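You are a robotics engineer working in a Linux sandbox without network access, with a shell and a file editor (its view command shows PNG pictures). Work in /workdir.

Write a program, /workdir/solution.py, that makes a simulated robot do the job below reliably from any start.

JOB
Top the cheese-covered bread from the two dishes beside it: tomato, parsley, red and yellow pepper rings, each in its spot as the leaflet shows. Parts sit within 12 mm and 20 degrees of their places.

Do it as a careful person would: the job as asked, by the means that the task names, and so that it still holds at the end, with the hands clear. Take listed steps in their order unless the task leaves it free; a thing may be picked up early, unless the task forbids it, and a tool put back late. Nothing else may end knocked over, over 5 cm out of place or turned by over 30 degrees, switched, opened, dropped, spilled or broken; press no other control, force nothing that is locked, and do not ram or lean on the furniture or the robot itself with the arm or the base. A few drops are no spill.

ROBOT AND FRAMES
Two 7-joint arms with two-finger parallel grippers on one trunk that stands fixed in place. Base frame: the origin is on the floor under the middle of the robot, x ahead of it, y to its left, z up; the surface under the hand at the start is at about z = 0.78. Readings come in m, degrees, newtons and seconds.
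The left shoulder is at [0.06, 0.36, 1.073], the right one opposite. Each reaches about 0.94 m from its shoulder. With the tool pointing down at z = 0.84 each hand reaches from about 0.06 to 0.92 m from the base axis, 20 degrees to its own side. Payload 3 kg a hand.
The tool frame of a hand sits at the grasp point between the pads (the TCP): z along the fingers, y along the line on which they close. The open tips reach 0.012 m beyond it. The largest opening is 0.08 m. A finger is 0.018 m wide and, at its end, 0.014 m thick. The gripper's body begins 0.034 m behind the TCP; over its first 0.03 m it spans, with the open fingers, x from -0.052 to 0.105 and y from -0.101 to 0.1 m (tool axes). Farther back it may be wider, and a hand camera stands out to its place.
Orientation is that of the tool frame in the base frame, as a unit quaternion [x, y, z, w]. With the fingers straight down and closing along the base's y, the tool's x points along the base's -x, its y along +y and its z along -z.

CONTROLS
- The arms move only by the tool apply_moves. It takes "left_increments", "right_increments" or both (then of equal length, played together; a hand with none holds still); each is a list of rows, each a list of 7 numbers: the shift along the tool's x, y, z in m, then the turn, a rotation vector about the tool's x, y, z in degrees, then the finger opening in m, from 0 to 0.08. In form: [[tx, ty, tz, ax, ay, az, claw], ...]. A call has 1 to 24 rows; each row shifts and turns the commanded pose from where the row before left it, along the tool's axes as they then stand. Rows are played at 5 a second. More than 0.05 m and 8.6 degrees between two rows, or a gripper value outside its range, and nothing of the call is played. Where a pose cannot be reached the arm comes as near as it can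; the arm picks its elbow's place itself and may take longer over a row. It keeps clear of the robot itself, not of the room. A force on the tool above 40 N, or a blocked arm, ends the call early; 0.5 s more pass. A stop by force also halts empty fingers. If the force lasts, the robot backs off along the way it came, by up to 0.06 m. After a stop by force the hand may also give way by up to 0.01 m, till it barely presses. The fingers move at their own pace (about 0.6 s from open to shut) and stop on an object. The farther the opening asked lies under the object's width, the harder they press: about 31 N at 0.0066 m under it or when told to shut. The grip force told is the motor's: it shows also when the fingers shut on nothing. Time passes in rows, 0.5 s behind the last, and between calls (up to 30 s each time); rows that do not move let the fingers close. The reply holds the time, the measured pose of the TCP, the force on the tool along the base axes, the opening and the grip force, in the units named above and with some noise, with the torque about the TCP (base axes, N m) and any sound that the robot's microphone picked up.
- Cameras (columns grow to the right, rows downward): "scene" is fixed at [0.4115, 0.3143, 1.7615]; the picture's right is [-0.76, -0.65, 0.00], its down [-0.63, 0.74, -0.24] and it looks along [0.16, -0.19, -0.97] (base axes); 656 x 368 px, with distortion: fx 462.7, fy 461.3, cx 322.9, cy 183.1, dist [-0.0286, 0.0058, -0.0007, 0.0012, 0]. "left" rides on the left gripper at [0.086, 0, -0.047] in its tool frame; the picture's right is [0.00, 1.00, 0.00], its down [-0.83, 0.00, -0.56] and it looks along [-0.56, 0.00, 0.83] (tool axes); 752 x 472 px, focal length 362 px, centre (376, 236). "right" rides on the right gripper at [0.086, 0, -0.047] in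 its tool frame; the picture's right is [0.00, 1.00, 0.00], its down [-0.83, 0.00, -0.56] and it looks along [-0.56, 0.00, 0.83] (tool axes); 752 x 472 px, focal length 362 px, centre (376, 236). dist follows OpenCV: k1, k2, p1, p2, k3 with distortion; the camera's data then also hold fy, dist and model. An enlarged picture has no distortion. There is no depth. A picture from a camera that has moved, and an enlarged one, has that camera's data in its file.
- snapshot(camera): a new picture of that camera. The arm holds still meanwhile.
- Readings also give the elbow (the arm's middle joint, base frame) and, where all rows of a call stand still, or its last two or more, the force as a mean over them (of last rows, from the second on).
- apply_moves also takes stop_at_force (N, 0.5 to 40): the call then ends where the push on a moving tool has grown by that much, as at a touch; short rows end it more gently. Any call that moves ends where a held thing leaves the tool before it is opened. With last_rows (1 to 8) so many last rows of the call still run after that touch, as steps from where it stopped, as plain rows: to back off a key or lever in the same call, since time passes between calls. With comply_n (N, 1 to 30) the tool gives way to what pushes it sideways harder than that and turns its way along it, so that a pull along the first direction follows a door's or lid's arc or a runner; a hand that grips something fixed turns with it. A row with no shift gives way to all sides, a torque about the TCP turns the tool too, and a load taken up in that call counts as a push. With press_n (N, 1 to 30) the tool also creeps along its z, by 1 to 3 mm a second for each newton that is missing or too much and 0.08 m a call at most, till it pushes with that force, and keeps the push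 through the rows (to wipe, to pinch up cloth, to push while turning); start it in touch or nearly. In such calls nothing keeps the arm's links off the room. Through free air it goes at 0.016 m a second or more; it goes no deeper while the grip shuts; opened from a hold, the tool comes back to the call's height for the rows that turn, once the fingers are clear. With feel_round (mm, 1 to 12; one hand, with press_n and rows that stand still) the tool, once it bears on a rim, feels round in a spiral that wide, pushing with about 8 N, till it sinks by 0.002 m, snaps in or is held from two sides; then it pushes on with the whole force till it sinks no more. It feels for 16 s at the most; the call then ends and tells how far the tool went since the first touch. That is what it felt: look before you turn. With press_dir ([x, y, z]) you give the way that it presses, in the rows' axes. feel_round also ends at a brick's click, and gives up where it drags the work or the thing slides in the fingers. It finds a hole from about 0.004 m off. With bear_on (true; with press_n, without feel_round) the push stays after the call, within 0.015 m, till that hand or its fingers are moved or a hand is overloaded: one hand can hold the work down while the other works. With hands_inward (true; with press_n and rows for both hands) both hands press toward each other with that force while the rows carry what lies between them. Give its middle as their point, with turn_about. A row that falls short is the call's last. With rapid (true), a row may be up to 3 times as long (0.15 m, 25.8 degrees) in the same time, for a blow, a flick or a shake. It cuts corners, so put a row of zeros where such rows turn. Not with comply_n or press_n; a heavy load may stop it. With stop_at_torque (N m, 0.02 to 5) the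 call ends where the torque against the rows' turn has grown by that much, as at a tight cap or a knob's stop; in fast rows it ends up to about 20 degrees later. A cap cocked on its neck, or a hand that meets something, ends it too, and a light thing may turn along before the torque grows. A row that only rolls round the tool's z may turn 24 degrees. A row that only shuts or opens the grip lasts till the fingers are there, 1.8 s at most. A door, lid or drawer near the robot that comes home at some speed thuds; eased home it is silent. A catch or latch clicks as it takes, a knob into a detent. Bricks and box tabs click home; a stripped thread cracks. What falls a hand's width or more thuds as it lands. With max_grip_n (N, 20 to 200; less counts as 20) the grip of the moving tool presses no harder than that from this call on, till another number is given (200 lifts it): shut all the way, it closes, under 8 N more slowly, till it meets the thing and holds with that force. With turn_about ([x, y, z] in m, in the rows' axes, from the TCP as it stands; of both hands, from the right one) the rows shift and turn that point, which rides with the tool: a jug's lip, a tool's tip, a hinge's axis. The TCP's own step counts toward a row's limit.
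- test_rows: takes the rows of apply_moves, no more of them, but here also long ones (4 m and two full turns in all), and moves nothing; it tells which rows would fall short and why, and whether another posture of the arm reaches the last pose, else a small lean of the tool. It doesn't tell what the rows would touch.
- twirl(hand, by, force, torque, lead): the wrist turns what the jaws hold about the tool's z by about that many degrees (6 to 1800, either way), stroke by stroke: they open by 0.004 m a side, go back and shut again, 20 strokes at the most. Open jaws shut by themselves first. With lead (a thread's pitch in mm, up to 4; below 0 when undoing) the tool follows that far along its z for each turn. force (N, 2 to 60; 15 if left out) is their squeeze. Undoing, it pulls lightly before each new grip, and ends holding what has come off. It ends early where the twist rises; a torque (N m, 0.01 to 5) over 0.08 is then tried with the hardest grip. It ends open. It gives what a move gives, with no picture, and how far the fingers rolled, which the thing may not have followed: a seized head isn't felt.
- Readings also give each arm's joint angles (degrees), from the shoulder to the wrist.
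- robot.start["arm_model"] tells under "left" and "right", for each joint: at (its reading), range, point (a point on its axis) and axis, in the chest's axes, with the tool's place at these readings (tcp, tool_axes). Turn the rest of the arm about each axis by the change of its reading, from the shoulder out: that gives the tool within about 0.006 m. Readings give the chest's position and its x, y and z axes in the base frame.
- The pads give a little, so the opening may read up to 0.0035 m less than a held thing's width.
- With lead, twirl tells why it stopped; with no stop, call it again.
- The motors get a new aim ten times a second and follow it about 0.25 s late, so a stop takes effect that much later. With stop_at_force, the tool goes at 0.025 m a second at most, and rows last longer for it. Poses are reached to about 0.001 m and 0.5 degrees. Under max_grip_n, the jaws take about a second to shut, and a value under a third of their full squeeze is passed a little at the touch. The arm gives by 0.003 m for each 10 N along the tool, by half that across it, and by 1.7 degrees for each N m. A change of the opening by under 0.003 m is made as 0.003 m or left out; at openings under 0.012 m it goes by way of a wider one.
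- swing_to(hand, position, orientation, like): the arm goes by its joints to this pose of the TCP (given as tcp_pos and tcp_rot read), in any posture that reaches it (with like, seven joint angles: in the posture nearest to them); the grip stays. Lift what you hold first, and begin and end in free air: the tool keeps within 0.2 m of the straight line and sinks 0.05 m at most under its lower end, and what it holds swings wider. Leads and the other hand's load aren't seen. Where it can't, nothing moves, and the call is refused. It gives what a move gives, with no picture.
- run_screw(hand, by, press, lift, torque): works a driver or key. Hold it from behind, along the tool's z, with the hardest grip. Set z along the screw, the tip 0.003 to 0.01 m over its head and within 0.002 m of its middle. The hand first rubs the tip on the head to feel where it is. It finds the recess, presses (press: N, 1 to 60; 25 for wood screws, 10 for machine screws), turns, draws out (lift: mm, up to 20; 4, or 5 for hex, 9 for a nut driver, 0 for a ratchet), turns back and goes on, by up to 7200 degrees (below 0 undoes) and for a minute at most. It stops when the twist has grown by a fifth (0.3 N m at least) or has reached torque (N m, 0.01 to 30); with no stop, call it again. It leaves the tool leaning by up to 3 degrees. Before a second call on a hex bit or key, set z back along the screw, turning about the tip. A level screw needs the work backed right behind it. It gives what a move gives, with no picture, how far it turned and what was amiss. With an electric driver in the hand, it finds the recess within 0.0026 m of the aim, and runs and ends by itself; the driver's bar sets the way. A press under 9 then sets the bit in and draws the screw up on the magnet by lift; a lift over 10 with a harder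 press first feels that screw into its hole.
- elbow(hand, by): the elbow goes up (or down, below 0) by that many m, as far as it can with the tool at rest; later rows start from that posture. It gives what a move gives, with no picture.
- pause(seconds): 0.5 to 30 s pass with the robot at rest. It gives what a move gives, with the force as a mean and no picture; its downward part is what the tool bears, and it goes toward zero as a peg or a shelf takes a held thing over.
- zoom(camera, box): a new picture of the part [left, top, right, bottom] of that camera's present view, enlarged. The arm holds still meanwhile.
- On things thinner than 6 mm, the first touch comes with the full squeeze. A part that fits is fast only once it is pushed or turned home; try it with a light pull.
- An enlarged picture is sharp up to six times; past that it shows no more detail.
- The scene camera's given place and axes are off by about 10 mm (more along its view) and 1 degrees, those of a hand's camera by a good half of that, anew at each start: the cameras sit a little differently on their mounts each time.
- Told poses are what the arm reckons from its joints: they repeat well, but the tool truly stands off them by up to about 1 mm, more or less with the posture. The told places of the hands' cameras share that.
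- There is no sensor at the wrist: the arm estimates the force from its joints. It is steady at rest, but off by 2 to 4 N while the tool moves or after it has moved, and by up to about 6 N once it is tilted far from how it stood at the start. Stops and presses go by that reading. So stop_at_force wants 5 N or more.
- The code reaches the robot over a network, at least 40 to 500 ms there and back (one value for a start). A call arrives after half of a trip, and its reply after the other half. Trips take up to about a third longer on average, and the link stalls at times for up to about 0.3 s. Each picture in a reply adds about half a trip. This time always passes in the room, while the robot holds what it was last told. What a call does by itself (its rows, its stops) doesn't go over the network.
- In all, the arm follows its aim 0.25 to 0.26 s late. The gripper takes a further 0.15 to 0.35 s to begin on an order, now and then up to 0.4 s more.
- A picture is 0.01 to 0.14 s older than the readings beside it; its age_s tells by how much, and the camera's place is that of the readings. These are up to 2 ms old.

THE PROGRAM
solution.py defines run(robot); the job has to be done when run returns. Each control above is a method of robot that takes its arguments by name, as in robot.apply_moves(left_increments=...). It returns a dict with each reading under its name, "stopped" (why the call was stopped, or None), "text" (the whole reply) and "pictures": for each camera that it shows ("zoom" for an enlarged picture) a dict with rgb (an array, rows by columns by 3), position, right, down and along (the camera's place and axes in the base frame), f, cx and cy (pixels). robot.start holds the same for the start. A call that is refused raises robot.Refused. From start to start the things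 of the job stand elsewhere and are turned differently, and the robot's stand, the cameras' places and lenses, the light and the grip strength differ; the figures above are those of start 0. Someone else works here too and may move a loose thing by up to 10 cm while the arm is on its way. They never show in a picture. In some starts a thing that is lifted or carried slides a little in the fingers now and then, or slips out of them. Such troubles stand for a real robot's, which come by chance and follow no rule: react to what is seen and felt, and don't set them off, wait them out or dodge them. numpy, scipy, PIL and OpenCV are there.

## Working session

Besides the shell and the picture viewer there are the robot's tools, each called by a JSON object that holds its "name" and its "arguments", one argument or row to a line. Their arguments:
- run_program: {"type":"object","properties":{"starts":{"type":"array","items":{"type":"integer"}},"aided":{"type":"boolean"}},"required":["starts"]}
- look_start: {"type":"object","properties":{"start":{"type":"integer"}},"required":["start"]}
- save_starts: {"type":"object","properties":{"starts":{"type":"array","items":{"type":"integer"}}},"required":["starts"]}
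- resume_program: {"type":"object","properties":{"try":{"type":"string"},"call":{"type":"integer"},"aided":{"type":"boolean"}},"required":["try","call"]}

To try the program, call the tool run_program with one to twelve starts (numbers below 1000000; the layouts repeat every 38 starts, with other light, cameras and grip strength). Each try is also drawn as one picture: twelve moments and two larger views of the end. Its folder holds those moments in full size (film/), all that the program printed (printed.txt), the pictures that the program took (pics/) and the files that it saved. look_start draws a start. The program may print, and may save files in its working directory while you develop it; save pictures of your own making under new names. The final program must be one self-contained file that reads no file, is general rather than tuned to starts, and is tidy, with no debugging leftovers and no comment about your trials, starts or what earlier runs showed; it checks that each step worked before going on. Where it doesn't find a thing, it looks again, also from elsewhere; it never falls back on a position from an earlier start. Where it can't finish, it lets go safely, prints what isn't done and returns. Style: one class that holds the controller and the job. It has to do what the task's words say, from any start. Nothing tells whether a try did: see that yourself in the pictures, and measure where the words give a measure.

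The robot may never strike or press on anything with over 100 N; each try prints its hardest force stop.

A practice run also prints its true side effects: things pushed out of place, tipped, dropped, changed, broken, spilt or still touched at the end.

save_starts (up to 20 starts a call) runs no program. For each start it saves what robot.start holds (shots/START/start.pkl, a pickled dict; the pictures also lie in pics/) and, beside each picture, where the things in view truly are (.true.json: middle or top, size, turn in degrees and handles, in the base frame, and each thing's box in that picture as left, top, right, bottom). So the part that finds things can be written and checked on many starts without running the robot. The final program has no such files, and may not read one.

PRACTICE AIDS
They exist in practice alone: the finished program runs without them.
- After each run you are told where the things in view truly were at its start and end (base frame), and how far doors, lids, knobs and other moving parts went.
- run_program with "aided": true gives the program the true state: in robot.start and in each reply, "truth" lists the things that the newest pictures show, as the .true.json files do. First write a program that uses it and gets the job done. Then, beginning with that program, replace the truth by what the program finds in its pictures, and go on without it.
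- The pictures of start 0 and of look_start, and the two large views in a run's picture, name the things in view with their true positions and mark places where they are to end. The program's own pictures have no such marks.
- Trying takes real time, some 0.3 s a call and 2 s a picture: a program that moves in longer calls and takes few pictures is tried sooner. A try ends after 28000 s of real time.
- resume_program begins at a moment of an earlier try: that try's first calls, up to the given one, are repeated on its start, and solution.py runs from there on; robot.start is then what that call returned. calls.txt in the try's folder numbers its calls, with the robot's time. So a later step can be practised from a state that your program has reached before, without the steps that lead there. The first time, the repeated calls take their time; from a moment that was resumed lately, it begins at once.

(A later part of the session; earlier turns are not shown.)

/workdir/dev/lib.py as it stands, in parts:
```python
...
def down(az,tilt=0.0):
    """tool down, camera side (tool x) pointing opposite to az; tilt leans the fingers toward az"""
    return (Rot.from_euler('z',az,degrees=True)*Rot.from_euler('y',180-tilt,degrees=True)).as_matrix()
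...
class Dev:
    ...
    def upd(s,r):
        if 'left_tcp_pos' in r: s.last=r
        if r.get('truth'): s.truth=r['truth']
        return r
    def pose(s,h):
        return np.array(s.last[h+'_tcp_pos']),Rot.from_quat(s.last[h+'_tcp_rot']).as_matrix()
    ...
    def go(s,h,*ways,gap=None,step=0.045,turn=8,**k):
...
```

{"name": "run_program", "arguments": {
  "starts": [0],
  "aided": true
}}

```text
start 0: the program ran to its end; ended at 308 s after 231 calls; force stops 0; side effects: pz parsley2 broken; picture: runs/012_start0/film.png
truly, at the start (base frame, m): red pepper ring middle [0.736, 0.318, 0.788], turned -104.0 degrees; red pepper ring middle [0.785, 0.249, 0.788], turned 142.0 degrees; yellow pepper ring middle [0.77, 0.2, 0.788], turned 98.0 degrees; yellow pepper ring middle [0.719, 0.272, 0.788], turned -33.0 degrees; curly parsley tuft middle [0.395, -0.031, 0.791], turned -85.0 degrees; curly parsley tuft middle [0.316, -0.104, 0.791], turned -143.0 degrees; curly parsley tuft middle [0.449, -0.084, 0.791], turned -175.0 degrees; curly parsley tuft middle [0.371, -0.155, 0.791], turned 111.0 degrees; cherry tomato slice middle [0.409, -0.117, 0.788], turned -156.0 degrees; pizza leaflet middle [0.674, -0.186, 0.913], turned -134.0 degrees; cheese-covered bread middle [0.549, 0.073, 0.805], turned -135.0 degrees; small pizza board middle [0.549, 0.073, 0.788], turned -135.0 degrees; green pepper ring middle [0.703, 0.22, 0.788], turned -155.0 degrees; square pepper dish middle [0.754, 0.258, 0.785], turned -108.0 degrees; square garnish dish middle [0.383, -0.094, 0.785], turned -136.0 degrees; green pepper ring middle [0.804, 0.296, 0.788], turned 154.0 degrees
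truly, at the end (base frame, m): red pepper ring middle [0.736, 0.318, 0.788], turned -104.0 degrees; red pepper ring middle [0.785, 0.249, 0.788], turned 142.0 degrees; yellow pepper ring middle [0.77, 0.2, 0.788], turned 98.0 degrees; yellow pepper ring middle [0.719, 0.272, 0.788], turned -33.0 degrees; curly parsley tuft middle [0.395, -0.031, 0.791], turned -85.0 degrees; curly parsley tuft middle [0.316, -0.104, 0.791], turned -143.0 degrees; curly parsley tuft middle [0.45, -0.083, 0.791], turned -175.0 degrees; cherry tomato slice middle [0.409, -0.117, 0.788], turned -156.0 degrees; square garnish dish middle [0.383, -0.094, 0.785], turned -136.0 degrees; cheese-covered bread middle [0.549, 0.073, 0.805], turned -135.0 degrees; small pizza board middle [0.549, 0.073, 0.788], turned -135.0 degrees; pizza leaflet middle [0.674, -0.186, 0.913], turned -134.0 degrees; green pepper ring middle [0.703, 0.22, 0.788], turned -155.0 degrees; square pepper dish middle [0.754, 0.258, 0.785], turned -108.0 degrees; green pepper ring middle [0.804, 0.296, 0.788], turned 154.0 degrees
10.3 18.4@3.6 18.6@4.3 18.6@3.9 | 1.0s open 27.5@0.0
still 17.30: 16.7@31.3! 18.4@4.1 18.4@4.7 18.4@4.3 | 2.0s open 27.3@0.0
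still 17.05: 18.1@6.7 18.1@7.1 18.1@7.0 18.1@7.2 | 1.3s open 27.0@0.1
still 16.80: 18.1@6.9 18.1@6.7 18.1@7.0 18.1@6.4 | 1.0s open 27.0@0.0
still 16.55: 18.1@6.8 18.1@6.9 18.1@6.4 18.1@6.8 | 1.1s open 27.0@0.1
still 16.30: 18.1@6.1 18.1@6.1 18.1@6.7 18.1@6.8 | 1.2s open 27.0@0.0
still 16.05: 17.8@8.4 17.8@8.2 17.8@8.7 17.8@8.0 | 1.0s open 27.0@0.0
still 15.80: 17.8@8.3 17.8@8.7 17.8@8.3 17.8@8.3 | 1.1s open 26.7@0.1
still 15.55: 17.8@9.8 17.8@9.9 17.8@9.7 17.8@9.9 | 1.2s open 27.8@0.0
still 15.30: 17.5@10.4 17.5@10.1 17.5@9.9 17.5@11.0 | 1.3s open 27.5@0.1
still 15.05: 17.5@12.1 17.5@11.7 17.5@11.7 17.5@11.5 | 1.0s open 27.5@0.1
still 14.80: 17.5@11.5 17.5@11.6 17.5@11.7 17.5@11.6 | 1.1s open 27.5@0.1
still 14.55: 17.3@14.3 17.3@14.6 17.3@13.8 17.3@14.2 | 1.2s open 27.3@0.0
moving 19.80: 19.4@0.0 19.4@0.2 19.4@0.1 19.4@0.1 | 0.9s open 27.3@0.1
moving 19.55: 19.4@0.0 19.4@0.1 19.4@0.1 19.4@0.0 | 1.1s open 27.3@0.0
moving 19.30: 19.4@0.1 19.4@0.0 19.4@0.1 19.4@0.1 | 1.2s open 27.3@0.1
moving 19.05: 19.4@0.1 19.4@0.0 19.4@0.0 19.4@0.1 | 1.2s open 27.3@0.1
moving 18.80: 18.9@1.9 18.9@1.5 18.9@1.9 18.9@1.5 | 1.1s open 27.0@0.0
moving 18.55: 18.1@5.6 18.1@5.9 18.1@6.3 18.1@6.7 | 1.4s open 27.0@0.1
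moving 18.30: 18.9@2.5 18.9@2.3 18.9@2.4 18.9@1.7 | 1.2s open 26.7@0.1
moving 18.05: 18.6@2.6 18.6@2.9 18.6@2.6 18.6@2.4 | 1.1s open 26.7@0.0
moving 17.80: 18.6@3.3 18.6@3.1 18.6@2.7 18.6@3.1 | 1.1s open 26.7@0.1
moving 17.55: 17.0@30.3! 16.7@31.0 16.7@30.7 16.7@30.7 | 2.0s open 26.7@0.1
moving 17.30: 16.7@31.1! 16.7@31.2 16.7@31.3 16.7@30.4 | 1.7s open 26.7@0.1
moving 17.05: 18.4@5.2 18.4@5.5 18.4@5.1 18.4@4.8 | 1.0s open 27.3@0.1
moving 16.80: 18.1@7.3 18.1@6.8 18.1@7.2 18.1@6.3 | 1.0s open 27.0@0.1
moving 16.55: 18.1@7.0 18.1@7.1 18.1@7.3 18.1@7.1 | 1.1s open 27.0@0.0
moving 16.30: 18.1@5.9 18.1@6.2 18.1@6.5 18.1@6.8 | 1.2s open 27.0@0.0
moving 16.05: 17.8@8.0 17.8@8.0 17.8@8.4 17.8@8.4 | 0.9s open 27.0@0.1
moving 15.80: 17.8@9.0 17.8@8.8 17.8@8.3 17.8@8.1 | 1.1s open 26.7@0.1
moving 15.55: 17.8@9.8 17.8@9.9 17.8@10.1 17.8@10.3 | 1.0s open 27.8@0.1
moving 15.30: 17.5@12.3 17.5@12.2 17.5@12.2 17.5@12.1 | 1.1s open 27.5@0.0
moving 15.05: 17.5@12.4 17.5@12.6 17.5@12.6 17.5@12.5 | 0.9s open 27.5@0.1
moving 14.80: 17.5@12.1 17.5@11.6 17.5@11.4 17.5@12.2 | 1.2s open 27.5@0.0
moving 14.55: 17.3@14.4 17.3@14.0 17.3@14.6 17.3@14.0 | 1.1s open 27.3@0.1
```

```bash
cd /workdir; ls; ls runs dev; cat dev/lib.py; cat dev/aided.py
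```

```text
dev
pics
runs
shots
solution.py
start0
dev:
a.png
aided.py
griptest.py
lib.py
mont.py
rect.py
scene0.png
scene1.png

runs:
003_start10
003_start23
004_start0
005_start0
006_start23
006_start8
007_start0
008_start0
008_start7
009_start0
009_start13
009_start14
009_start7
010_start0
011_start0
012_start0
import numpy as np, cv2, pickle, time
from scipy.spatial.transform import Rotation as Rot
def unit(v):
    v=np.asarray(v,float); return v/np.linalg.norm(v)
def down(az,tilt=0.0):
    """tool down, camera side (tool x) pointing opposite to az; tilt leans the fingers toward az"""
    return (Rot.from_euler('z',az,degrees=True)*Rot.from_euler('y',180-tilt,degrees=True)).as_matrix()
CAM=np.array([0.086,0,-0.047]); ALONG=unit([-0.56,0,0.83])
class Dev:
    def __init__(s,robot):
        s.r=robot; s.last=robot.start; s.gap={'left':0.08,'right':0.08}; s.truth=robot.start.get('truth'); s.log=[]
    def upd(s,r):
        if 'left_tcp_pos' in r: s.last=r
        if r.get('truth'): s.truth=r['truth']
        return r
    def pose(s,h):
        return np.array(s.last[h+'_tcp_pos']),Rot.from_quat(s.last[h+'_tcp_rot']).as_matrix()
    def rows(s,h,ways,gap=None,step=0.045,turn=8):
        p,R=s.pose(h); rows=[]
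        if gap is not None: s.gap[h]=gap
        for q,Q in ways:
            q=np.array(q,float); Q=R if Q is None else Q
            rv=Rot.from_matrix(R.T@Q).as_rotvec(degrees=True)
            n=max(1,int(np.ceil(max(np.linalg.norm(q-p)/step,np.linalg.norm(rv)/turn))))
            for i in range(n):
                rows.append([*map(float,R.T@(q-p)/n),*map(float,rv/n),s.gap[h]])
                R=R@Rot.from_rotvec(rv/n,degrees=True).as_matrix()
            p=q
        return rows
    def go(s,h,*ways,gap=None,step=0.045,turn=8,**k):
        rows=s.rows(h,ways,gap,step,turn)
        for i in range(0,len(rows),24):
            r=s.upd(s.r.apply_moves(**{h+'_increments':rows[i:i+24]},**k))
            if r['stopped']: print('STOPPED',r['stopped']); break
        p,R=s.pose(h)
        e=np.linalg.norm(p-np.array(ways[-1][0]))
        if e>0.002: print('short',h,e,r['text'][:300])
        return r
    def look(s,h,pt,R,d):
        p=np.array(pt)-R@(CAM+d*ALONG)
        return s.go(h,(p,R))
    def zoom(s,h,pic,pt,half):
        d=np.array(pt)-pic['position']; z=d@pic['along']
        u=pic['cx']+pic['f']*(d@pic['right'])/z; v=pic['cy']+pic['f']*(d@pic['down'])/z
        w=half*pic['f']/z
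        H,W=pic['rgb'].shape[:2]
        return s.r.zoom(camera=h,box=[int(max(0,u-w*W/H)),int(max(0,v-w)),int(min(W,u+w*W/H)),int(min(H,v+w))])['pictures']['zoom']
    def T(s,name): return [x for x in s.truth if name in x['name']]
import pickle
from dataclasses import dataclass
import numpy as np, cv2
from scipy.spatial.transform import Rotation

TABLE=0.78; DISH_FLOOR=0.784; BOARD_TOP=0.796; BREAD_TOP=0.814
SHOULDER={'left':np.array([0.06,0.36,1.073]),'right':np.array([0.06,-0.36,1.073])}
SIDE={'left':1,'right':-1}; OTHER={'left':'right','right':'left'}
CAMERA=np.array([0.086,0,-0.047])
@dataclass
class Kind:
    name:str; size:tuple; height:float; period:float; squeeze:float; tip:float
TOMATO=Kind('tomato',(0.031,0.031),0.009,120,0.0043,0.002)
RED=Kind('red pepper',(0.032,0.032),0.009,120,0.0025,0.002)
YELLOW=Kind('yellow pepper',(0.032,0.032),0.009,120,0.0025,0.002)
GREEN=Kind('green pepper',(0.032,0.032),0.009,120,0.0025,0.002)
TUFT=Kind('tuft',(0.023,0.020),0.014,360,0.0025,0.0035)
RECIPE=[(TOMATO,(0,0)),(RED,(-.033,.033)),(RED,(.033,-.033)),(YELLOW,(.033,.033)),(YELLOW,(-.033,-.033)),
        (TUFT,(0,.0395)),(TUFT,(0,-.0395)),(TUFT,(-.04,0)),(TUFT,(.04,0))]
def wrap(a,p=360): return (a+p/2)%p-p/2
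def heading(a): return np.array([np.cos(np.radians(a)),np.sin(np.radians(a))])
def bearing(v): return np.degrees(np.arctan2(v[1],v[0]))
def spin(a):
    c,s=heading(a); return np.array([[c,-s],[s,c]])
def axes(az,lean):
    (c,s),(k,l)=heading(az),heading(lean)
    return np.array([[-c*k,-s,-c*l],[-s*k,c,-s*l],[l,0,-k]])
@dataclass(eq=False)
class Place:
    xy:np.ndarray; yaw:float; z:float=TABLE; kind:Kind=None
    def out(s,p): return s.xy+np.asarray(p)@spin(s.yaw).T
    def into(s,p): return (np.asarray(p)-s.xy)@spin(s.yaw)
BODY=np.array([[x,y*s,z] for x,y,z in ((.035,.101,-.034),(-.035,.101,-.034),(-.052,.05,-.034),(.105,.035,-.034),(.035,.105,-.1),(-.035,.105,-.1),(.06,.06,-.25),(-.06,.06,-.25)) for s in (1,-1)])
FINGERS=np.array([[x,y] for x in (-.009,-.0045,0,.0045,.009) for y in (0,.007,.014)])
class Job:
    def __init__(s,robot):
        s.robot=robot; s.state=robot.start; s.gap={'left':.08,'right':.08}; s.parked=set(); s.truth=robot.start['truth']; s.shots=[]; s.n=0
        s.known={}
    def pose(s,h):
        p=np.array(s.state[h+'_tcp_pos']); R=Rotation.from_quat(s.state[h+'_tcp_rot']).as_matrix()
        az=bearing(R[:2,1])-90; mid=bearing(p-SHOULDER[h])-45*SIDE[h]
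        return np.array([*p,mid+wrap(az-mid),np.degrees(np.arcsin(R[2,0]))])
    def rows(s,h,poses,step,turn):
        a=s.pose(h); p=a[:3]; R=Rotation.from_quat(s.state[h+'_tcp_rot']).as_matrix(); rows=[]
        for b in poses:
            n=max(1,int(np.ceil(max(np.linalg.norm((b-a)[:3])/step,np.hypot(*(b-a)[3:])/turn))))
            for t in np.arange(1,n+1)/n:
                q=a+t*(b-a); Q=axes(*q[3:])
                rows.append([*(R.T@(q[:3]-p)).tolist(),*Rotation.from_matrix(R.T@Q).as_rotvec(degrees=True).tolist(),s.gap[h]])
                p,R=q[:3],Q
            a=b
        return rows
    def play(s,h,rows,**k):
        s.state=s.robot.apply_moves(**{h+'_increments':rows},**k); s.truth=s.state.get('truth') or s.truth
        if s.state['stopped']: print('   STOP',s.state['stopped'])
        return not s.state['stopped']
    def move(s,h,poses,step=.04,**k):
        s.parked.discard(h)
        rows=s.rows(h,poses,step,7)+[[0]*6+[s.gap[h]]]
        for i in range(0,len(rows),24):
            if not s.play(h,rows[i:i+24],**k): return False
        e=s.pose(h)-poses[-1]
        if np.linalg.norm(e[:3])>.004 or abs(e[3:]).max()>2: print('   SHORT',e.round(3),s.state['text'][-300:]); return False
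        return True
    def reachable(s,h,poses):
        rows=s.rows(h,poses,.3,60)
        if len(rows)>24: return False
        t=s.robot.test_rows(**{h+'_increments':rows})['text']; s.why=t
        return 'short' not in t
    def fingers(s,h,gap):
        s.gap[h]=float(gap); s.play(h,[[0]*6+[s.gap[h]]])
    def stretch(s,h,q):
        z=axes(*q[3:])[:,2]; v=q[:3]-.207*z-SHOULDER[h]; along=v@z
        return np.hypot(along,np.sqrt(v@v-along**2)-.088)
    def strain(s,h,q):
        d=s.stretch(h,q); roll=abs((q[3]-bearing(q[:3]-SHOULDER[h]))*SIDE[h]+45)
        if d>.714 or d<.17 or roll>155: return np.inf
        return max(0,d-.69)*100+max(0,.26-d)*40+max(0,roll-110)/25
    def leaflet_gap(s,q):
        P=q[:3]+BODY@axes(*q[3:]).T; xy=s.leaflet.into(P[:,:2]); h=P[:,2]-TABLE
        return np.maximum.reduce([.45*h-.89*xy[:,1],abs(xy[:,0])-.22,h-.27]).min()
    def route(s,h,a,b,z):
        z=max(z,min(a[2],b[2]))
        up,over=a.copy(),b.copy(); up[2]=max(a[2],z); over[2]=max(b[2],z)
        S=SHOULDER[h][:2]; way=[up]
        for t in (1/3,2/3):
            q=up+t*(over-up); r=np.linalg.norm(q[:2]-S); least=min(.33,np.linalg.norm(a[:2]-S)*(1-t)+np.linalg.norm(b[:2]-S)*t+.03)
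            if r<least: q[:2]=S+(q[:2]-S)*least/r
            way.append(q)
        return way+[over,b]
    def park(s,h):
        if h in s.parked: return
        a=s.pose(h); az=70*SIDE[h]
        b=np.array([*(SHOULDER[h][:2]+.4*heading(az)),1.15,az,0])
        if not s.move(h,s.route(h,a,b,1.15)): print('park failed')
        s.parked.add(h)
    def travel(s,h,b,then=()):
        s.park(OTHER[h]); a=s.pose(h)
        for z in (.87,.95,1.12):
            way=s.route(h,a,b,z)
            if all(s.leaflet_gap(p+t*(q-p))>.01 for p,q in zip(way,way[1:]) for t in (0,.25,.5,.75)):
                if s.reachable(h,way+list(then)): return way
                if a[2]>z and b[2]>z: break
        return None
    def width(s,kind,az,yaw):
        return np.hypot(*(np.array(kind.size)*heading(az+90-yaw)))
    def grasp(s,part,az,lean,lift=0):
        c,l=heading(lean); z=part.z+part.kind.tip+.012*c+.009*l
        return np.array([*(part.xy+heading(az)*(z-part.z-part.kind.height/2)*l/c),z+lift,az,lean])
    def room(s,part,az,gap,others):
        P=FINGERS+[0,gap/2]; P=part.xy+np.vstack([P,-P])@spin(az).T
        r=min([np.linalg.norm(P-o.xy,axis=1).min()-o.kind.size[0]/2 for o in others]+[.01])
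        rim=.01
        if part.z==DISH_FLOOR:
            d=min(s.dishes,key=lambda d:np.linalg.norm(d.xy-part.xy))
            rim=min(rim,(np.array([.080,.085])+part.kind.tip-abs(d.into(P))).min())
        return r,rim
    def options(s,part,spot):
        kind=part.kind; others=[p for p in s.parts if p is not part]; out=[]
        for az0 in np.arange(0,180,7.5):
            best=None
            for shift in (0,.002,.004):
                v=np.array(spot); v=v*(1+shift/max(np.linalg.norm(v),.01))
                goal=Place(s.bread.out(v),s.bread.yaw,BREAD_TOP,kind); w=s.width(kind,s.bread.yaw+az0,goal.yaw)
                r=s.room(goal,goal.yaw+az0,w+.003,others)[0]
                c=max(0,.004-r)*1500+shift*400
                if r>0 and (best is None or c<best[0]): best=(c,goal,v,w)
            if best is None: continue
            c,goal,v,w=best
            for turn in wrap(goal.yaw-part.yaw,kind.period)+kind.period*np.array([-1,0,1]):
                r,rim=s.room(part,goal.yaw+az0-turn,w+.007,others)
                if r<0: continue
                c2=c+max(0,.004-r)*1000+max(0,.002-rim)*700+abs(turn)/90
                for h in SIDE:
                    for az in goal.yaw+az0+180*np.arange(-1,3):
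                        for lean in (0,12,20,26):
                            a,b=s.grasp(part,az-turn,lean),s.grasp(goal,az,lean,.001)
                            c3=c2+lean/8+s.strain(h,a)+s.strain(h,b)+(h in s.parked)*1.5+abs(a[3]-s.pose_now[h][3])/360
                            if np.isfinite(c3):
                                g=min(s.leaflet_gap(a),s.leaflet_gap(b))
                                if g>0: out.append((c3+max(0,.02-g)*150,h,a,b,v,w))
        return out
    def plan(s,parts,spot):
        s.pose_now={h:s.pose(h) for h in SIDE}
        opts=sorted([(*o,p) for p in parts for o in s.options(p,spot)],key=lambda o:o[0]); tried=[]
        for c,h,a,b,v,w,p in opts:
            if any(h==h2 and p is p2 and abs(a[3:]-a2[3:]).max()<10 and abs(b[3]-b2[3])<10 for h2,p2,a2,b2 in tried): continue
            tried.append((h,p,a,b))
            if len(tried)>40: break
            carry=s.route(h,a,b,b[2]+.03)
            way=s.travel(h,a+[0,0,.06,0,0],[a]+carry+[b+[0,0,.06,0,0]])
            if way: print('  plan',len(opts),len(tried),'cost %.1f'%c,h,a.round(3),b.round(3),v); return h,way,a,b,v,w,p
            print('   no',h,a[3:].round(),b[3:].round(),getattr(s,'why','')[:150])
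    def look(s,h,tag):
        r=s.robot.snapshot(camera=h); s.truth=r['truth']
        s.shots.append(dict(tag=tag,cam=h,truth=s.truth,state={k:v for k,v in s.state.items() if k not in('truth','pictures','text','arm_model')}))
        s.sync()
    def sync(s,quiet=False):
        for name in set(x['name'] for x in s.truth):
            new=[x for x in s.truth if x['name']==name]; old=s.known.get(name,[])
            if len(new)<len(old):
                keep=list(old)
                for x in new: keep.remove(min(keep,key=lambda o:np.linalg.norm(np.subtract(o['centre'],x['centre']))))
                new=new+keep
            for x in new:
                if old and min(np.linalg.norm(np.subtract(o['centre'],x['centre'])) for o in old)>.0025 and not quiet: print('     changed:',name,x['centre'],x.get('yaw'),x.get('tilt'))
            s.known[name]=new
        T=lambda n:[x for k,v in s.known.items() if n in k for x in v]
        P=lambda x,k=None:Place(np.array(x['centre'][:2]),x['yaw'],round(x['foot_top_z'][0],3),k)
        s.bread=P(T('covered')[0]); L=P(T('leaflet')[0]); s.leaflet=Place(L.out([0,-.0965]),L.yaw)
        s.dishes=[P(x) for x in T(' dish')]
        s.parts=[P(x,k) for k in (TOMATO,RED,YELLOW,GREEN,TUFT) for x in T(k.name+(' slice' if k is TOMATO else ' ring' if k is not TUFT else ''))]
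        if not T('pepper dish'):
            r=[p for p in s.parts if p.kind in (RED,YELLOW) and p.z<.79]
            if not hasattr(s,'pd'): s.pd=Place(r[0].xy-spin(r[0].yaw-3.5)@[-.05,-.035],r[0].yaw-3.5)
            s.dishes.append(s.pd)
    def view(s,h,xy,tag,height,offs,leans):
        for off in offs:
            for lean in leans:
                az=bearing(xy-SHOULDER[h][:2])+off; R=axes(az,lean)
                along=R@np.array([-.42,0,.907]); cam=np.array([*xy,.8])+along*height/along[2]
                q=np.array([*(cam-R@CAMERA),az,lean])
                if np.isfinite(s.strain(h,q)) and s.leaflet_gap(q)>.03:
                    way=s.travel(h,q)
                    if way and s.move(h,way): s.look(h,tag); return True
        print('no view',tag)
    def transfer(s,kind,spot,parts):
        plan=s.plan(parts,spot)
        if not plan: print('NO PLAN'); return
        h,way,a,b,v,w,p=plan; s.gap[h]=w+.007
        if not s.move(h,way): return
        s.look(h,'hover')
        q=min([x for x in s.parts if x.kind is kind],key=lambda x:np.linalg.norm(x.xy-p.xy))
        if np.linalg.norm(q.xy-p.xy)>.004: print('  MOVED'); return
        s.move(h,[a+[0,0,.005,0,0]],.015); s.move(h,[a]); 
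        e1=s.pose(h)-a
        s.fingers(h,w-kind.squeeze)
        f=lambda:'%.1f@%.1f'%(s.state[h+'_finger_gap']*1000,s.state[h+'_grip_force'])
        print('  grip ask %.1f'%(s.gap[h]*1000),f(),'err',(e1[:3]*1000).round(1),s.state[h+'_ft_force'])
        over=b+[0,0,.03,0,0]
        ok=s.move(h,s.route(h,a,over,over[2]),.025)
        s.look(h,'carry')
        q=min([x for k,v in s.known.items() if kind.name in k for x in v],key=lambda x:np.linalg.norm(np.array(x['centre'])-s.pose(h)[:3]))
        print('  carried',f(),'in hand',(axes(*s.pose(h)[3:]).T@(q['centre']-s.pose(h)[:3])*1000).round(0),q['tilt'])
        if s.state[h+'_grip_force']<.6:
            print('  LOST'); s.fingers(h,w+.007); s.move(h,[s.pose(h)+[0,0,.05,0,0]]); s.look(h,'lost'); return
        b=s.grasp(Place(s.bread.out(v),s.bread.yaw,BREAD_TOP,kind),*b[3:],.001)
        if not ok: s.move(h,s.route(h,s.pose(h),b+[0,0,.03,0,0],over[2]),.025)
        s.move(h,[b+[0,0,.03,0,0],b+[0,0,.005,0,0]],.015); s.move(h,[b]); e1=s.pose(h)-b
        s.fingers(h,w+.003)
        s.move(h,[b+[0,0,.015,0,0],b+[0,0,.06,0,0]],.02)
        s.look(h,'placed'); print('  place err',(e1[:3]*1000).round(1))
    def seated(s,kind,spot):
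        for p in s.parts:
            if p.kind is kind and np.linalg.norm(s.bread.into(p.xy)-spot)<.007 and abs(wrap(p.yaw-s.bread.yaw,kind.period))<12: return p
    def run(s):
        s.sync()
        s.park('left'); s.park('right'); s.look('scene','parked')
        for h in SIDE:
            for height,offs in ((.33,(0,30,-30)),(.24,(-70,-50,-30)),(.17,(60,40,20))):
                s.view(h,s.bread.xy,'calib',height,offs,(10,0,20,-15,-30))
            for d in list(s.dishes):
                if h==min(SIDE,key=lambda k:abs(np.linalg.norm(d.xy-SHOULDER[k][:2])-.45)): s.view(h,d.xy,'dish',.26,(0,30,-30),(20,10,0,-15,-30))
        for kind,spot in RECIPE:
            for k in range(4):
                if s.seated(kind,spot): break
                print(kind.name,spot,'t',s.state['clock'])
                done=[s.seated(*r) for r in RECIPE]
                free=[p for p in s.parts if p.kind is kind and p not in done]
                on=[p for p in free if p.z>.79]
                s.transfer(kind,spot,on or free)
        for h in SIDE: s.park(h)
        s.look('scene','end')
        for p in s.parts:
            if p.kind is not GREEN: print(p.kind.name,(s.bread.into(p.xy)*1000).round(0),wrap(p.yaw-s.bread.yaw,p.kind.period),p.z)
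def run(robot):
    j=Job(robot)
    try: j.run()
    finally: pickle.dump(j.shots,open('shots.pkl','wb'))
```

```bash
cd /workdir; cat solution.py | tail -80; cat runs/012_start0/printed.txt | head -120
```

```text
import numpy as np, cv2, pickle, time
from scipy.spatial.transform import Rotation as Rot
def unit(v):
    v=np.asarray(v,float); return v/np.linalg.norm(v)
def down(az,tilt=0.0):
    """tool down, camera side (tool x) pointing opposite to az; tilt leans the fingers toward az"""
    return (Rot.from_euler('z',az,degrees=True)*Rot.from_euler('y',180-tilt,degrees=True)).as_matrix()
CAM=np.array([0.086,0,-0.047]); ALONG=unit([-0.56,0,0.83])
class Dev:
    def __init__(s,robot):
        s.r=robot; s.last=robot.start; s.gap={'left':0.08,'right':0.08}; s.truth=robot.start.get('truth'); s.log=[]
    def upd(s,r):
        if 'left_tcp_pos' in r: s.last=r
        if r.get('truth'): s.truth=r['truth']
        return r
    def pose(s,h):
        return np.array(s.last[h+'_tcp_pos']),Rot.from_quat(s.last[h+'_tcp_rot']).as_matrix()
    def rows(s,h,ways,gap=None,step=0.045,turn=8):
        p,R=s.pose(h); rows=[]
        if gap is not None: s.gap[h]=gap
        for q,Q in ways:
            q=np.array(q,float); Q=R if Q is None else Q
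            rv=Rot.from_matrix(R.T@Q).as_rotvec(degrees=True)
            n=max(1,int(np.ceil(max(np.linalg.norm(q-p)/step,np.linalg.norm(rv)/turn))))
            for i in range(n):
                rows.append([*map(float,R.T@(q-p)/n),*map(float,rv/n),s.gap[h]])
                R=R@Rot.from_rotvec(rv/n,degrees=True).as_matrix()
            p=q
        return rows
    def go(s,h,*ways,gap=None,step=0.045,turn=8,**k):
        rows=s.rows(h,ways,gap,step,turn)
        for i in range(0,len(rows),24):
            r=s.upd(s.r.apply_moves(**{h+'_increments':rows[i:i+24]},**k))
            if r['stopped']: print('STOPPED',r['stopped']); break
        p,R=s.pose(h)
        e=np.linalg.norm(p-np.array(ways[-1][0]))
        if e>0.002: print('short',h,e,r['text'][:300])
        return r
    def look(s,h,pt,R,d):
        p=np.array(pt)-R@(CAM+d*ALONG)
        return s.go(h,(p,R))
    def zoom(s,h,pic,pt,half):
        d=np.array(pt)-pic['position']; z=d@pic['along']
        u=pic['cx']+pic['f']*(d@pic['right'])/z; v=pic['cy']+pic['f']*(d@pic['down'])/z
        w=half*pic['f']/z
        H,W=pic['rgb'].shape[:2]
        return s.r.zoom(camera=h,box=[int(max(0,u-w*W/H)),int(max(0,v-w)),int(min(W,u+w*W/H)),int(min(H,v+w))])['pictures']['zoom']
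    def T(s,name): return [x for x in s.truth if name in x['name']]
def run(robot):
    d=Dev(robot); T0=d.truth
    T=lambda n:[x for x in T0 if n in x['name']]
    h='right'
    x=T('tuft')[2]; c=np.array(x['centre']); c[2]=0.784+0.0155; az=(x['yaw']+90+60)%180-60
    d.go(h,(c+[0,0,0.25],down(az)),(c+[0,0,0.04],down(az)),gap=0.03); d.go(h,(c,down(az)),step=0.01)
    def rows(r): return d.upd(robot.apply_moves(right_increments=r))
    def ask(g): return rows([[0]*6+[g/1000]])
    f=lambda r:'%.1f@%.1f%s'%(r[h+'_finger_gap']*1000,r[h+'_grip_force'],'!' if r['stopped'] else '')
    for k in range(3):
        r=ask(0); r2=d.upd(robot.pause(seconds=3)); print('crush',f(r),f(r2)); ask(30)
    sg=1
    for style in ('still','moving'):
        for b in np.arange(19.8,14.5,-0.25):
            t0=d.last['clock']; sg=-sg
            r=ask(b) if style=='still' else rows([[0,0,0.0005*sg,0,0,0,b/1000]])
            t1=d.last['clock']
            rs=[r]+[d.upd(robot.pause(seconds=s)) for s in (0.5,0.5,1.5)]
            o=ask(27)
            print(style,'%.2f:'%b,*[f(r) for r in rs],'| %.1fs'%(t1-t0),'open',f(o))
crush 17.0@31.1 16.7@31.3
crush 16.7@31.2 16.7@30.6
crush 16.7@31.1 16.7@31.0
still 19.80: 19.7@0.0 19.7@0.2 19.7@0.0 19.7@0.1 | 1.2s open 26.7@0.1
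still 19.55: 19.7@0.0 19.7@0.1 19.7@0.0 19.7@0.0 | 0.9s open 26.7@0.1
still 19.30: 19.7@0.1 19.7@0.0 19.7@0.1 19.7@0.0 | 1.0s open 26.7@0.1
still 19.05: 18.9@1.3 18.9@0.7 18.9@0.7 18.9@1.6 | 1.2s open 27.0@0.0
still 18.80: 19.2@0.4 19.2@0.2 19.2@0.5 19.2@1.0 | 5.5s open 27.3@0.1
still 18.55: 18.9@1.5 18.9@2.0 18.9@1.7 18.9@2.0 | 1.0s open 26.7@0.1
still 18.30: 18.6@2.3 18.6@2.8 18.6@2.5 18.6@2.6 | 1.0s open 26.7@0.1
still 18.05: 18.6@3.4 18.6@2.9 18.6@2.9 18.6@2.9 | 1.1s open 26.7@0.1
still 17.80: 18.6@3.1 18.6@2.6 18.6@2.8 18.6@2.9 | 1.2s open 26.7@0.0
still 17.55: 17.8@10.3 18.4@3.6 18.6@4.3 18.6@3.9 | 1.0s open 27.5@0.0
still 17.30: 16.7@31.3! 18.4@4.1 18.4@4.7 18.4@4.3 | 2.0s open 27.3@0.0
still 17.05: 18.1@6.7 18.1@7.1 18.1@7.0 18.1@7.2 | 1.3s open 27.0@0.1
still 16.80: 18.1@6.9 18.1@6.7 18.1@7.0 18.1@6.4 | 1.0s open 27.0@0.0
still 16.55: 18.1@6.8 18.1@6.9 18.1@6.4 18.1@6.8 | 1.1s open 27.0@0.1
still 16.30: 18.1@6.1 18.1@6.1 18.1@6.7 18.1@6.8 | 1.2s open 27.0@0.0
still 16.05: 17.8@8.4 17.8@8.2 17.8@8.7 17.8@8.0 | 1.0s open 27.0@0.0
still 15.80: 17.8@8.3 17.8@8.7 17.8@8.3 17.8@8.3 | 1.1s open 26.7@0.1
still 15.55: 17.8@9.8 17.8@9.9 17.8@9.7 17.8@9.9 | 1.2s open 27.8@0.0
still 15.30: 17.5@10.4 17.5@10.1 17.5@9.9 17.5@11.0 | 1.3s open 27.5@0.1
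still 15.05: 17.5@12.1 17.5@11.7 17.5@11.7 17.5@11.5 | 1.0s open 27.5@0.1
still 14.80: 17.5@11.5 17.5@11.6 17.5@11.7 17.5@11.6 | 1.1s open 27.5@0.1
still 14.55: 17.3@14.3 17.3@14.6 17.3@13.8 17.3@14.2 | 1.2s open 27.3@0.0
moving 19.80: 19.4@0.0 19.4@0.2 19.4@0.1 19.4@0.1 | 0.9s open 27.3@0.1
moving 19.55: 19.4@0.0 19.4@0.1 19.4@0.1 19.4@0.0 | 1.1s open 27.3@0.0
moving 19.30: 19.4@0.1 19.4@0.0 19.4@0.1 19.4@0.1 | 1.2s open 27.3@0.1
moving 19.05: 19.4@0.1 19.4@0.0 19.4@0.0 19.4@0.1 | 1.2s open 27.3@0.1
moving 18.80: 18.9@1.9 18.9@1.5 18.9@1.9 18.9@1.5 | 1.1s open 27.0@0.0
moving 18.55: 18.1@5.6 18.1@5.9 18.1@6.3 18.1@6.7 | 1.4s open 27.0@0.1
moving 18.30: 18.9@2.5 18.9@2.3 18.9@2.4 18.9@1.7 | 1.2s open 26.7@0.1
moving 18.05: 18.6@2.6 18.6@2.9 18.6@2.6 18.6@2.4 | 1.1s open 26.7@0.0
moving 17.80: 18.6@3.3 18.6@3.1 18.6@2.7 18.6@3.1 | 1.1s open 26.7@0.1
moving 17.55: 17.0@30.3! 16.7@31.0 16.7@30.7 16.7@30.7 | 2.0s open 26.7@0.1
moving 17.30: 16.7@31.1! 16.7@31.2 16.7@31.3 16.7@30.4 | 1.7s open 26.7@0.1
moving 17.05: 18.4@5.2 18.4@5.5 18.4@5.1 18.4@4.8 | 1.0s open 27.3@0.1
moving 16.80: 18.1@7.3 18.1@6.8 18.1@7.2 18.1@6.3 | 1.0s open 27.0@0.1
moving 16.55: 18.1@7.0 18.1@7.1 18.1@7.3 18.1@7.1 | 1.1s open 27.0@0.0
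moving 16.30: 18.1@5.9 18.1@6.2 18.1@6.5 18.1@6.8 | 1.2s open 27.0@0.0
moving 16.05: 17.8@8.0 17.8@8.0 17.8@8.4 17.8@8.4 | 0.9s open 27.0@0.1
moving 15.80: 17.8@9.0 17.8@8.8 17.8@8.3 17.8@8.1 | 1.1s open 26.7@0.1
moving 15.55: 17.8@9.8 17.8@9.9 17.8@10.1 17.8@10.3 | 1.0s open 27.8@0.1
moving 15.30: 17.5@12.3 17.5@12.2 17.5@12.2 17.5@12.1 | 1.1s open 27.5@0.0
moving 15.05: 17.5@12.4 17.5@12.6 17.5@12.6 17.5@12.5 | 0.9s open 27.5@0.1
moving 14.80: 17.5@12.1 17.5@11.6 17.5@11.4 17.5@12.2 | 1.2s open 27.5@0.0
moving 14.55: 17.3@14.4 17.3@14.0 17.3@14.6 17.3@14.0 | 1.1s open 27.3@0.1
```

```bash
cd /workdir; cat dev/griptest.py | head -60; python3 - <<'E'
import pickle,json,numpy as np
for s in range(26):
    T=json.load(open(f'shots/{s}/pics/000_scene.true.json'))
    T=T if isinstance(T,list) else T.get('things',T)
    b=[x for x in T if 'covered' in x['name']]
    print(s,[(x['centre'],x['yaw']) for x in b],sum('ring' in x['name'] for x in T),sum('tuft' in x['name'] for x in T))
E
```

```text
def run(robot):
    d=Dev(robot); T0=d.truth
    T=lambda n:[x for x in T0 if n in x['name']]
    B=T('covered')[0]
    key=round(robot.start['left_tcp_pos'][0],3)
    plan=PLANS[key]
    def hold(h,g,n=1,**k):
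        d.gap[h]=g; return d.upd(robot.apply_moves(**{h+'_increments':[[0,0,0,0,0,0,g]]*n},**k))
    items=[('right','tomato',T('tomato')[0],0.031)]+[('left',n,x,0.032) for n in ('red pepper','yellow pepper') for x in T(n)]
    for (h,n,x,w),(asks,kw) in zip(items,plan):
        az=B['yaw']+180 if n=='tomato' else (T('pepper dish')[0]['yaw']+90)%180-90
        c=np.array(x['centre']); c[2]=0.784+0.0135
        first=abs(d.pose(h)[0][2]-c[2])>0.1
        d.go(h,*([(c+[0,0,0.25],down(az))] if first else []),(c+[0,0,0.04],down(az)),gap=w+0.010); d.go(h,(c,down(az)),step=0.01)
        f=lambda r:'%.1f@%.1f%s'%(r[h+'_finger_gap']*1000,r[h+'_grip_force'],'!' if r['stopped'] else '')
        s='%s %s '%(n[:6],kw)
        for g in asks:
            s+=' ask %.1f: '%g+f(hold(h,g/1000,1,**kw))+' '+f(d.upd(robot.pause(seconds=0.5)))
        s+=' '+f(d.upd(robot.pause(seconds=0.5)))
        s+=' up '+f(d.go(h,(c+[0,0,0.02],down(az)),step=0.01))
        y=min(d.T(n),key=lambda x:np.linalg.norm(np.array(x['centre'][:2])-c[:2])); s+=' z%.3f'%y['centre'][2]
        s+=' down '+f(d.go(h,(c+[0,0,0.0005],down(az)),step=0.01))
        hold(h,w+0.008); d.go(h,(c+[0,0,0.04],down(az)))
        print(s)
0 [([0.549, 0.073, 0.805], -135.0)] 6 4
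1 [([0.62, 0.002, 0.805], -135.0)] 5 4
2 [([0.585, -0.104, 0.805], -135.0)] 4 4
3 [([0.549, -0.139, 0.805], -135.0)] 4 4
4 [([0.62, 0.002, 0.805], -135.0)] 6 4
5 [([0.62, 0.073, 0.805], -135.0)] 6 4
6 [([0.549, -0.139, 0.805], -135.0)] 6 4
7 [([0.549, 0.002, 0.805], -135.0)] 6 4
8 [([0.337, 0.39, 0.805], -90.0)] 6 4
9 [([0.387, 0.29, 0.805], -90.0)] 6 4
10 [([0.62, -0.139, 0.805], -135.0)] 4 4
11 [([0.585, -0.104, 0.805], -135.0)] 4 4
12 [([0.337, 0.39, 0.805], -90.0)] 6 4
13 [([0.549, 0.002, 0.805], -135.0)] 6 4
14 [([0.585, 0.038, 0.805], -135.0)] 6 4
15 [([0.549, 0.002, 0.805], -135.0)] 6 4
16 [([0.585, 0.038, 0.805], -135.0)] 6 4
17 [([0.549, -0.139, 0.805], -135.0)] 4 4
18 [([0.62, 0.002, 0.805], -135.0)] 5 4
19 [([0.585, -0.033, 0.805], -135.0)] 6 4
20 [([0.585, -0.033, 0.805], -135.0)] 6 4
21 [([0.585, -0.033, 0.805], -135.0)] 6 4
22 [([0.549, -0.068, 0.805], -135.0)] 5 4
23 [([0.62, -0.139, 0.805], -135.0)] 4 4
24 [([0.437, 0.29, 0.805], -90.0)] 6 4
25 [([0.585, -0.033, 0.805], -135.0)] 6 4
```

```bash
cd /workdir; cat dev/lib.py > solution.py; cat >> solution.py <<'E'
def run(robot):
    d=Dev(robot); T0=d.truth; rng=np.random.default_rng(int(abs(robot.start['left_tcp_pos'][0])*1e4))
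    T=lambda n:[x for x in T0 if n in x['name']]
    B=T('covered')[0]; log=[]
    def ask(h,g):
        d.gap[h]=g/1000; return d.upd(robot.apply_moves(**{h+'_increments':[[0,0,0,0,0,0,g/1000]]}))
    tf=T('tuft')
    items=[('right','tomato',T('tomato')[0],31,(27.8,29.6),40),('right','tuftL',tf[0],23,(21.3,22.5),40),('right','tuftD',tf[1],23,(18.0,19.2),30),
           ('left','ringL',T('red pepper')[0],32,(30.3,31.4),40),('left','ringD',T('red pepper')[1],32,(27.0,28.3),30),('left','scan',T('yellow pepper')[0],32,None,70)]
    for h,n,x,w,rg,N in items:
        az=B['yaw']+180 if n=='tomato' else (x['yaw']+90+60)%180-60 if 'tuft' in n else (T('pepper dish')[0]['yaw']+90)%180-90
        c=np.array(x['centre']); c[2]=0.784+(0.0155 if 'tuft' in n else 0.014)
        first=abs(d.pose(h)[0][2]-c[2])>0.1
        if first and h=='left': d.go('right',(d.pose('right')[0]+[0,0,.1],None),([0.3,-0.55,1.1],down(-40)))
        d.go(h,*([(c+[0,0,0.25],down(az))] if first else []),(c+[0,0,0.04],down(az)),gap=w/1000+0.008); d.go(h,(c,down(az)),step=0.01); d.go(h,(c,down(az)))
        if rg is None:
            for k in range(3):
                r=ask(h,0); r=d.upd(robot.pause(seconds=3)); g0=r[h+'_finger_gap']*1000; ask(h,w+5)
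            rg=(g0-2,g0+3.2)
        for k in range(N):
            a=rng.uniform(*rg); t0=d.last['clock']
            r=ask(h,a); r2=d.upd(robot.pause(seconds=1.0)); t1=d.last['clock']; r3=ask(h,w+rng.uniform(3,6))
            log.append((n,a,*[(q[h+'_finger_gap']*1000,q[h+'_grip_force'],bool(q['stopped'])) for q in (r,r2,r3)],r['clock']-t0,d.gap[h]*1000))
        d.go(h,(c+[0,0,0.04],down(az)))
        pickle.dump(log,open('log.pkl','wb'))
E
```

```text
(no output)
```

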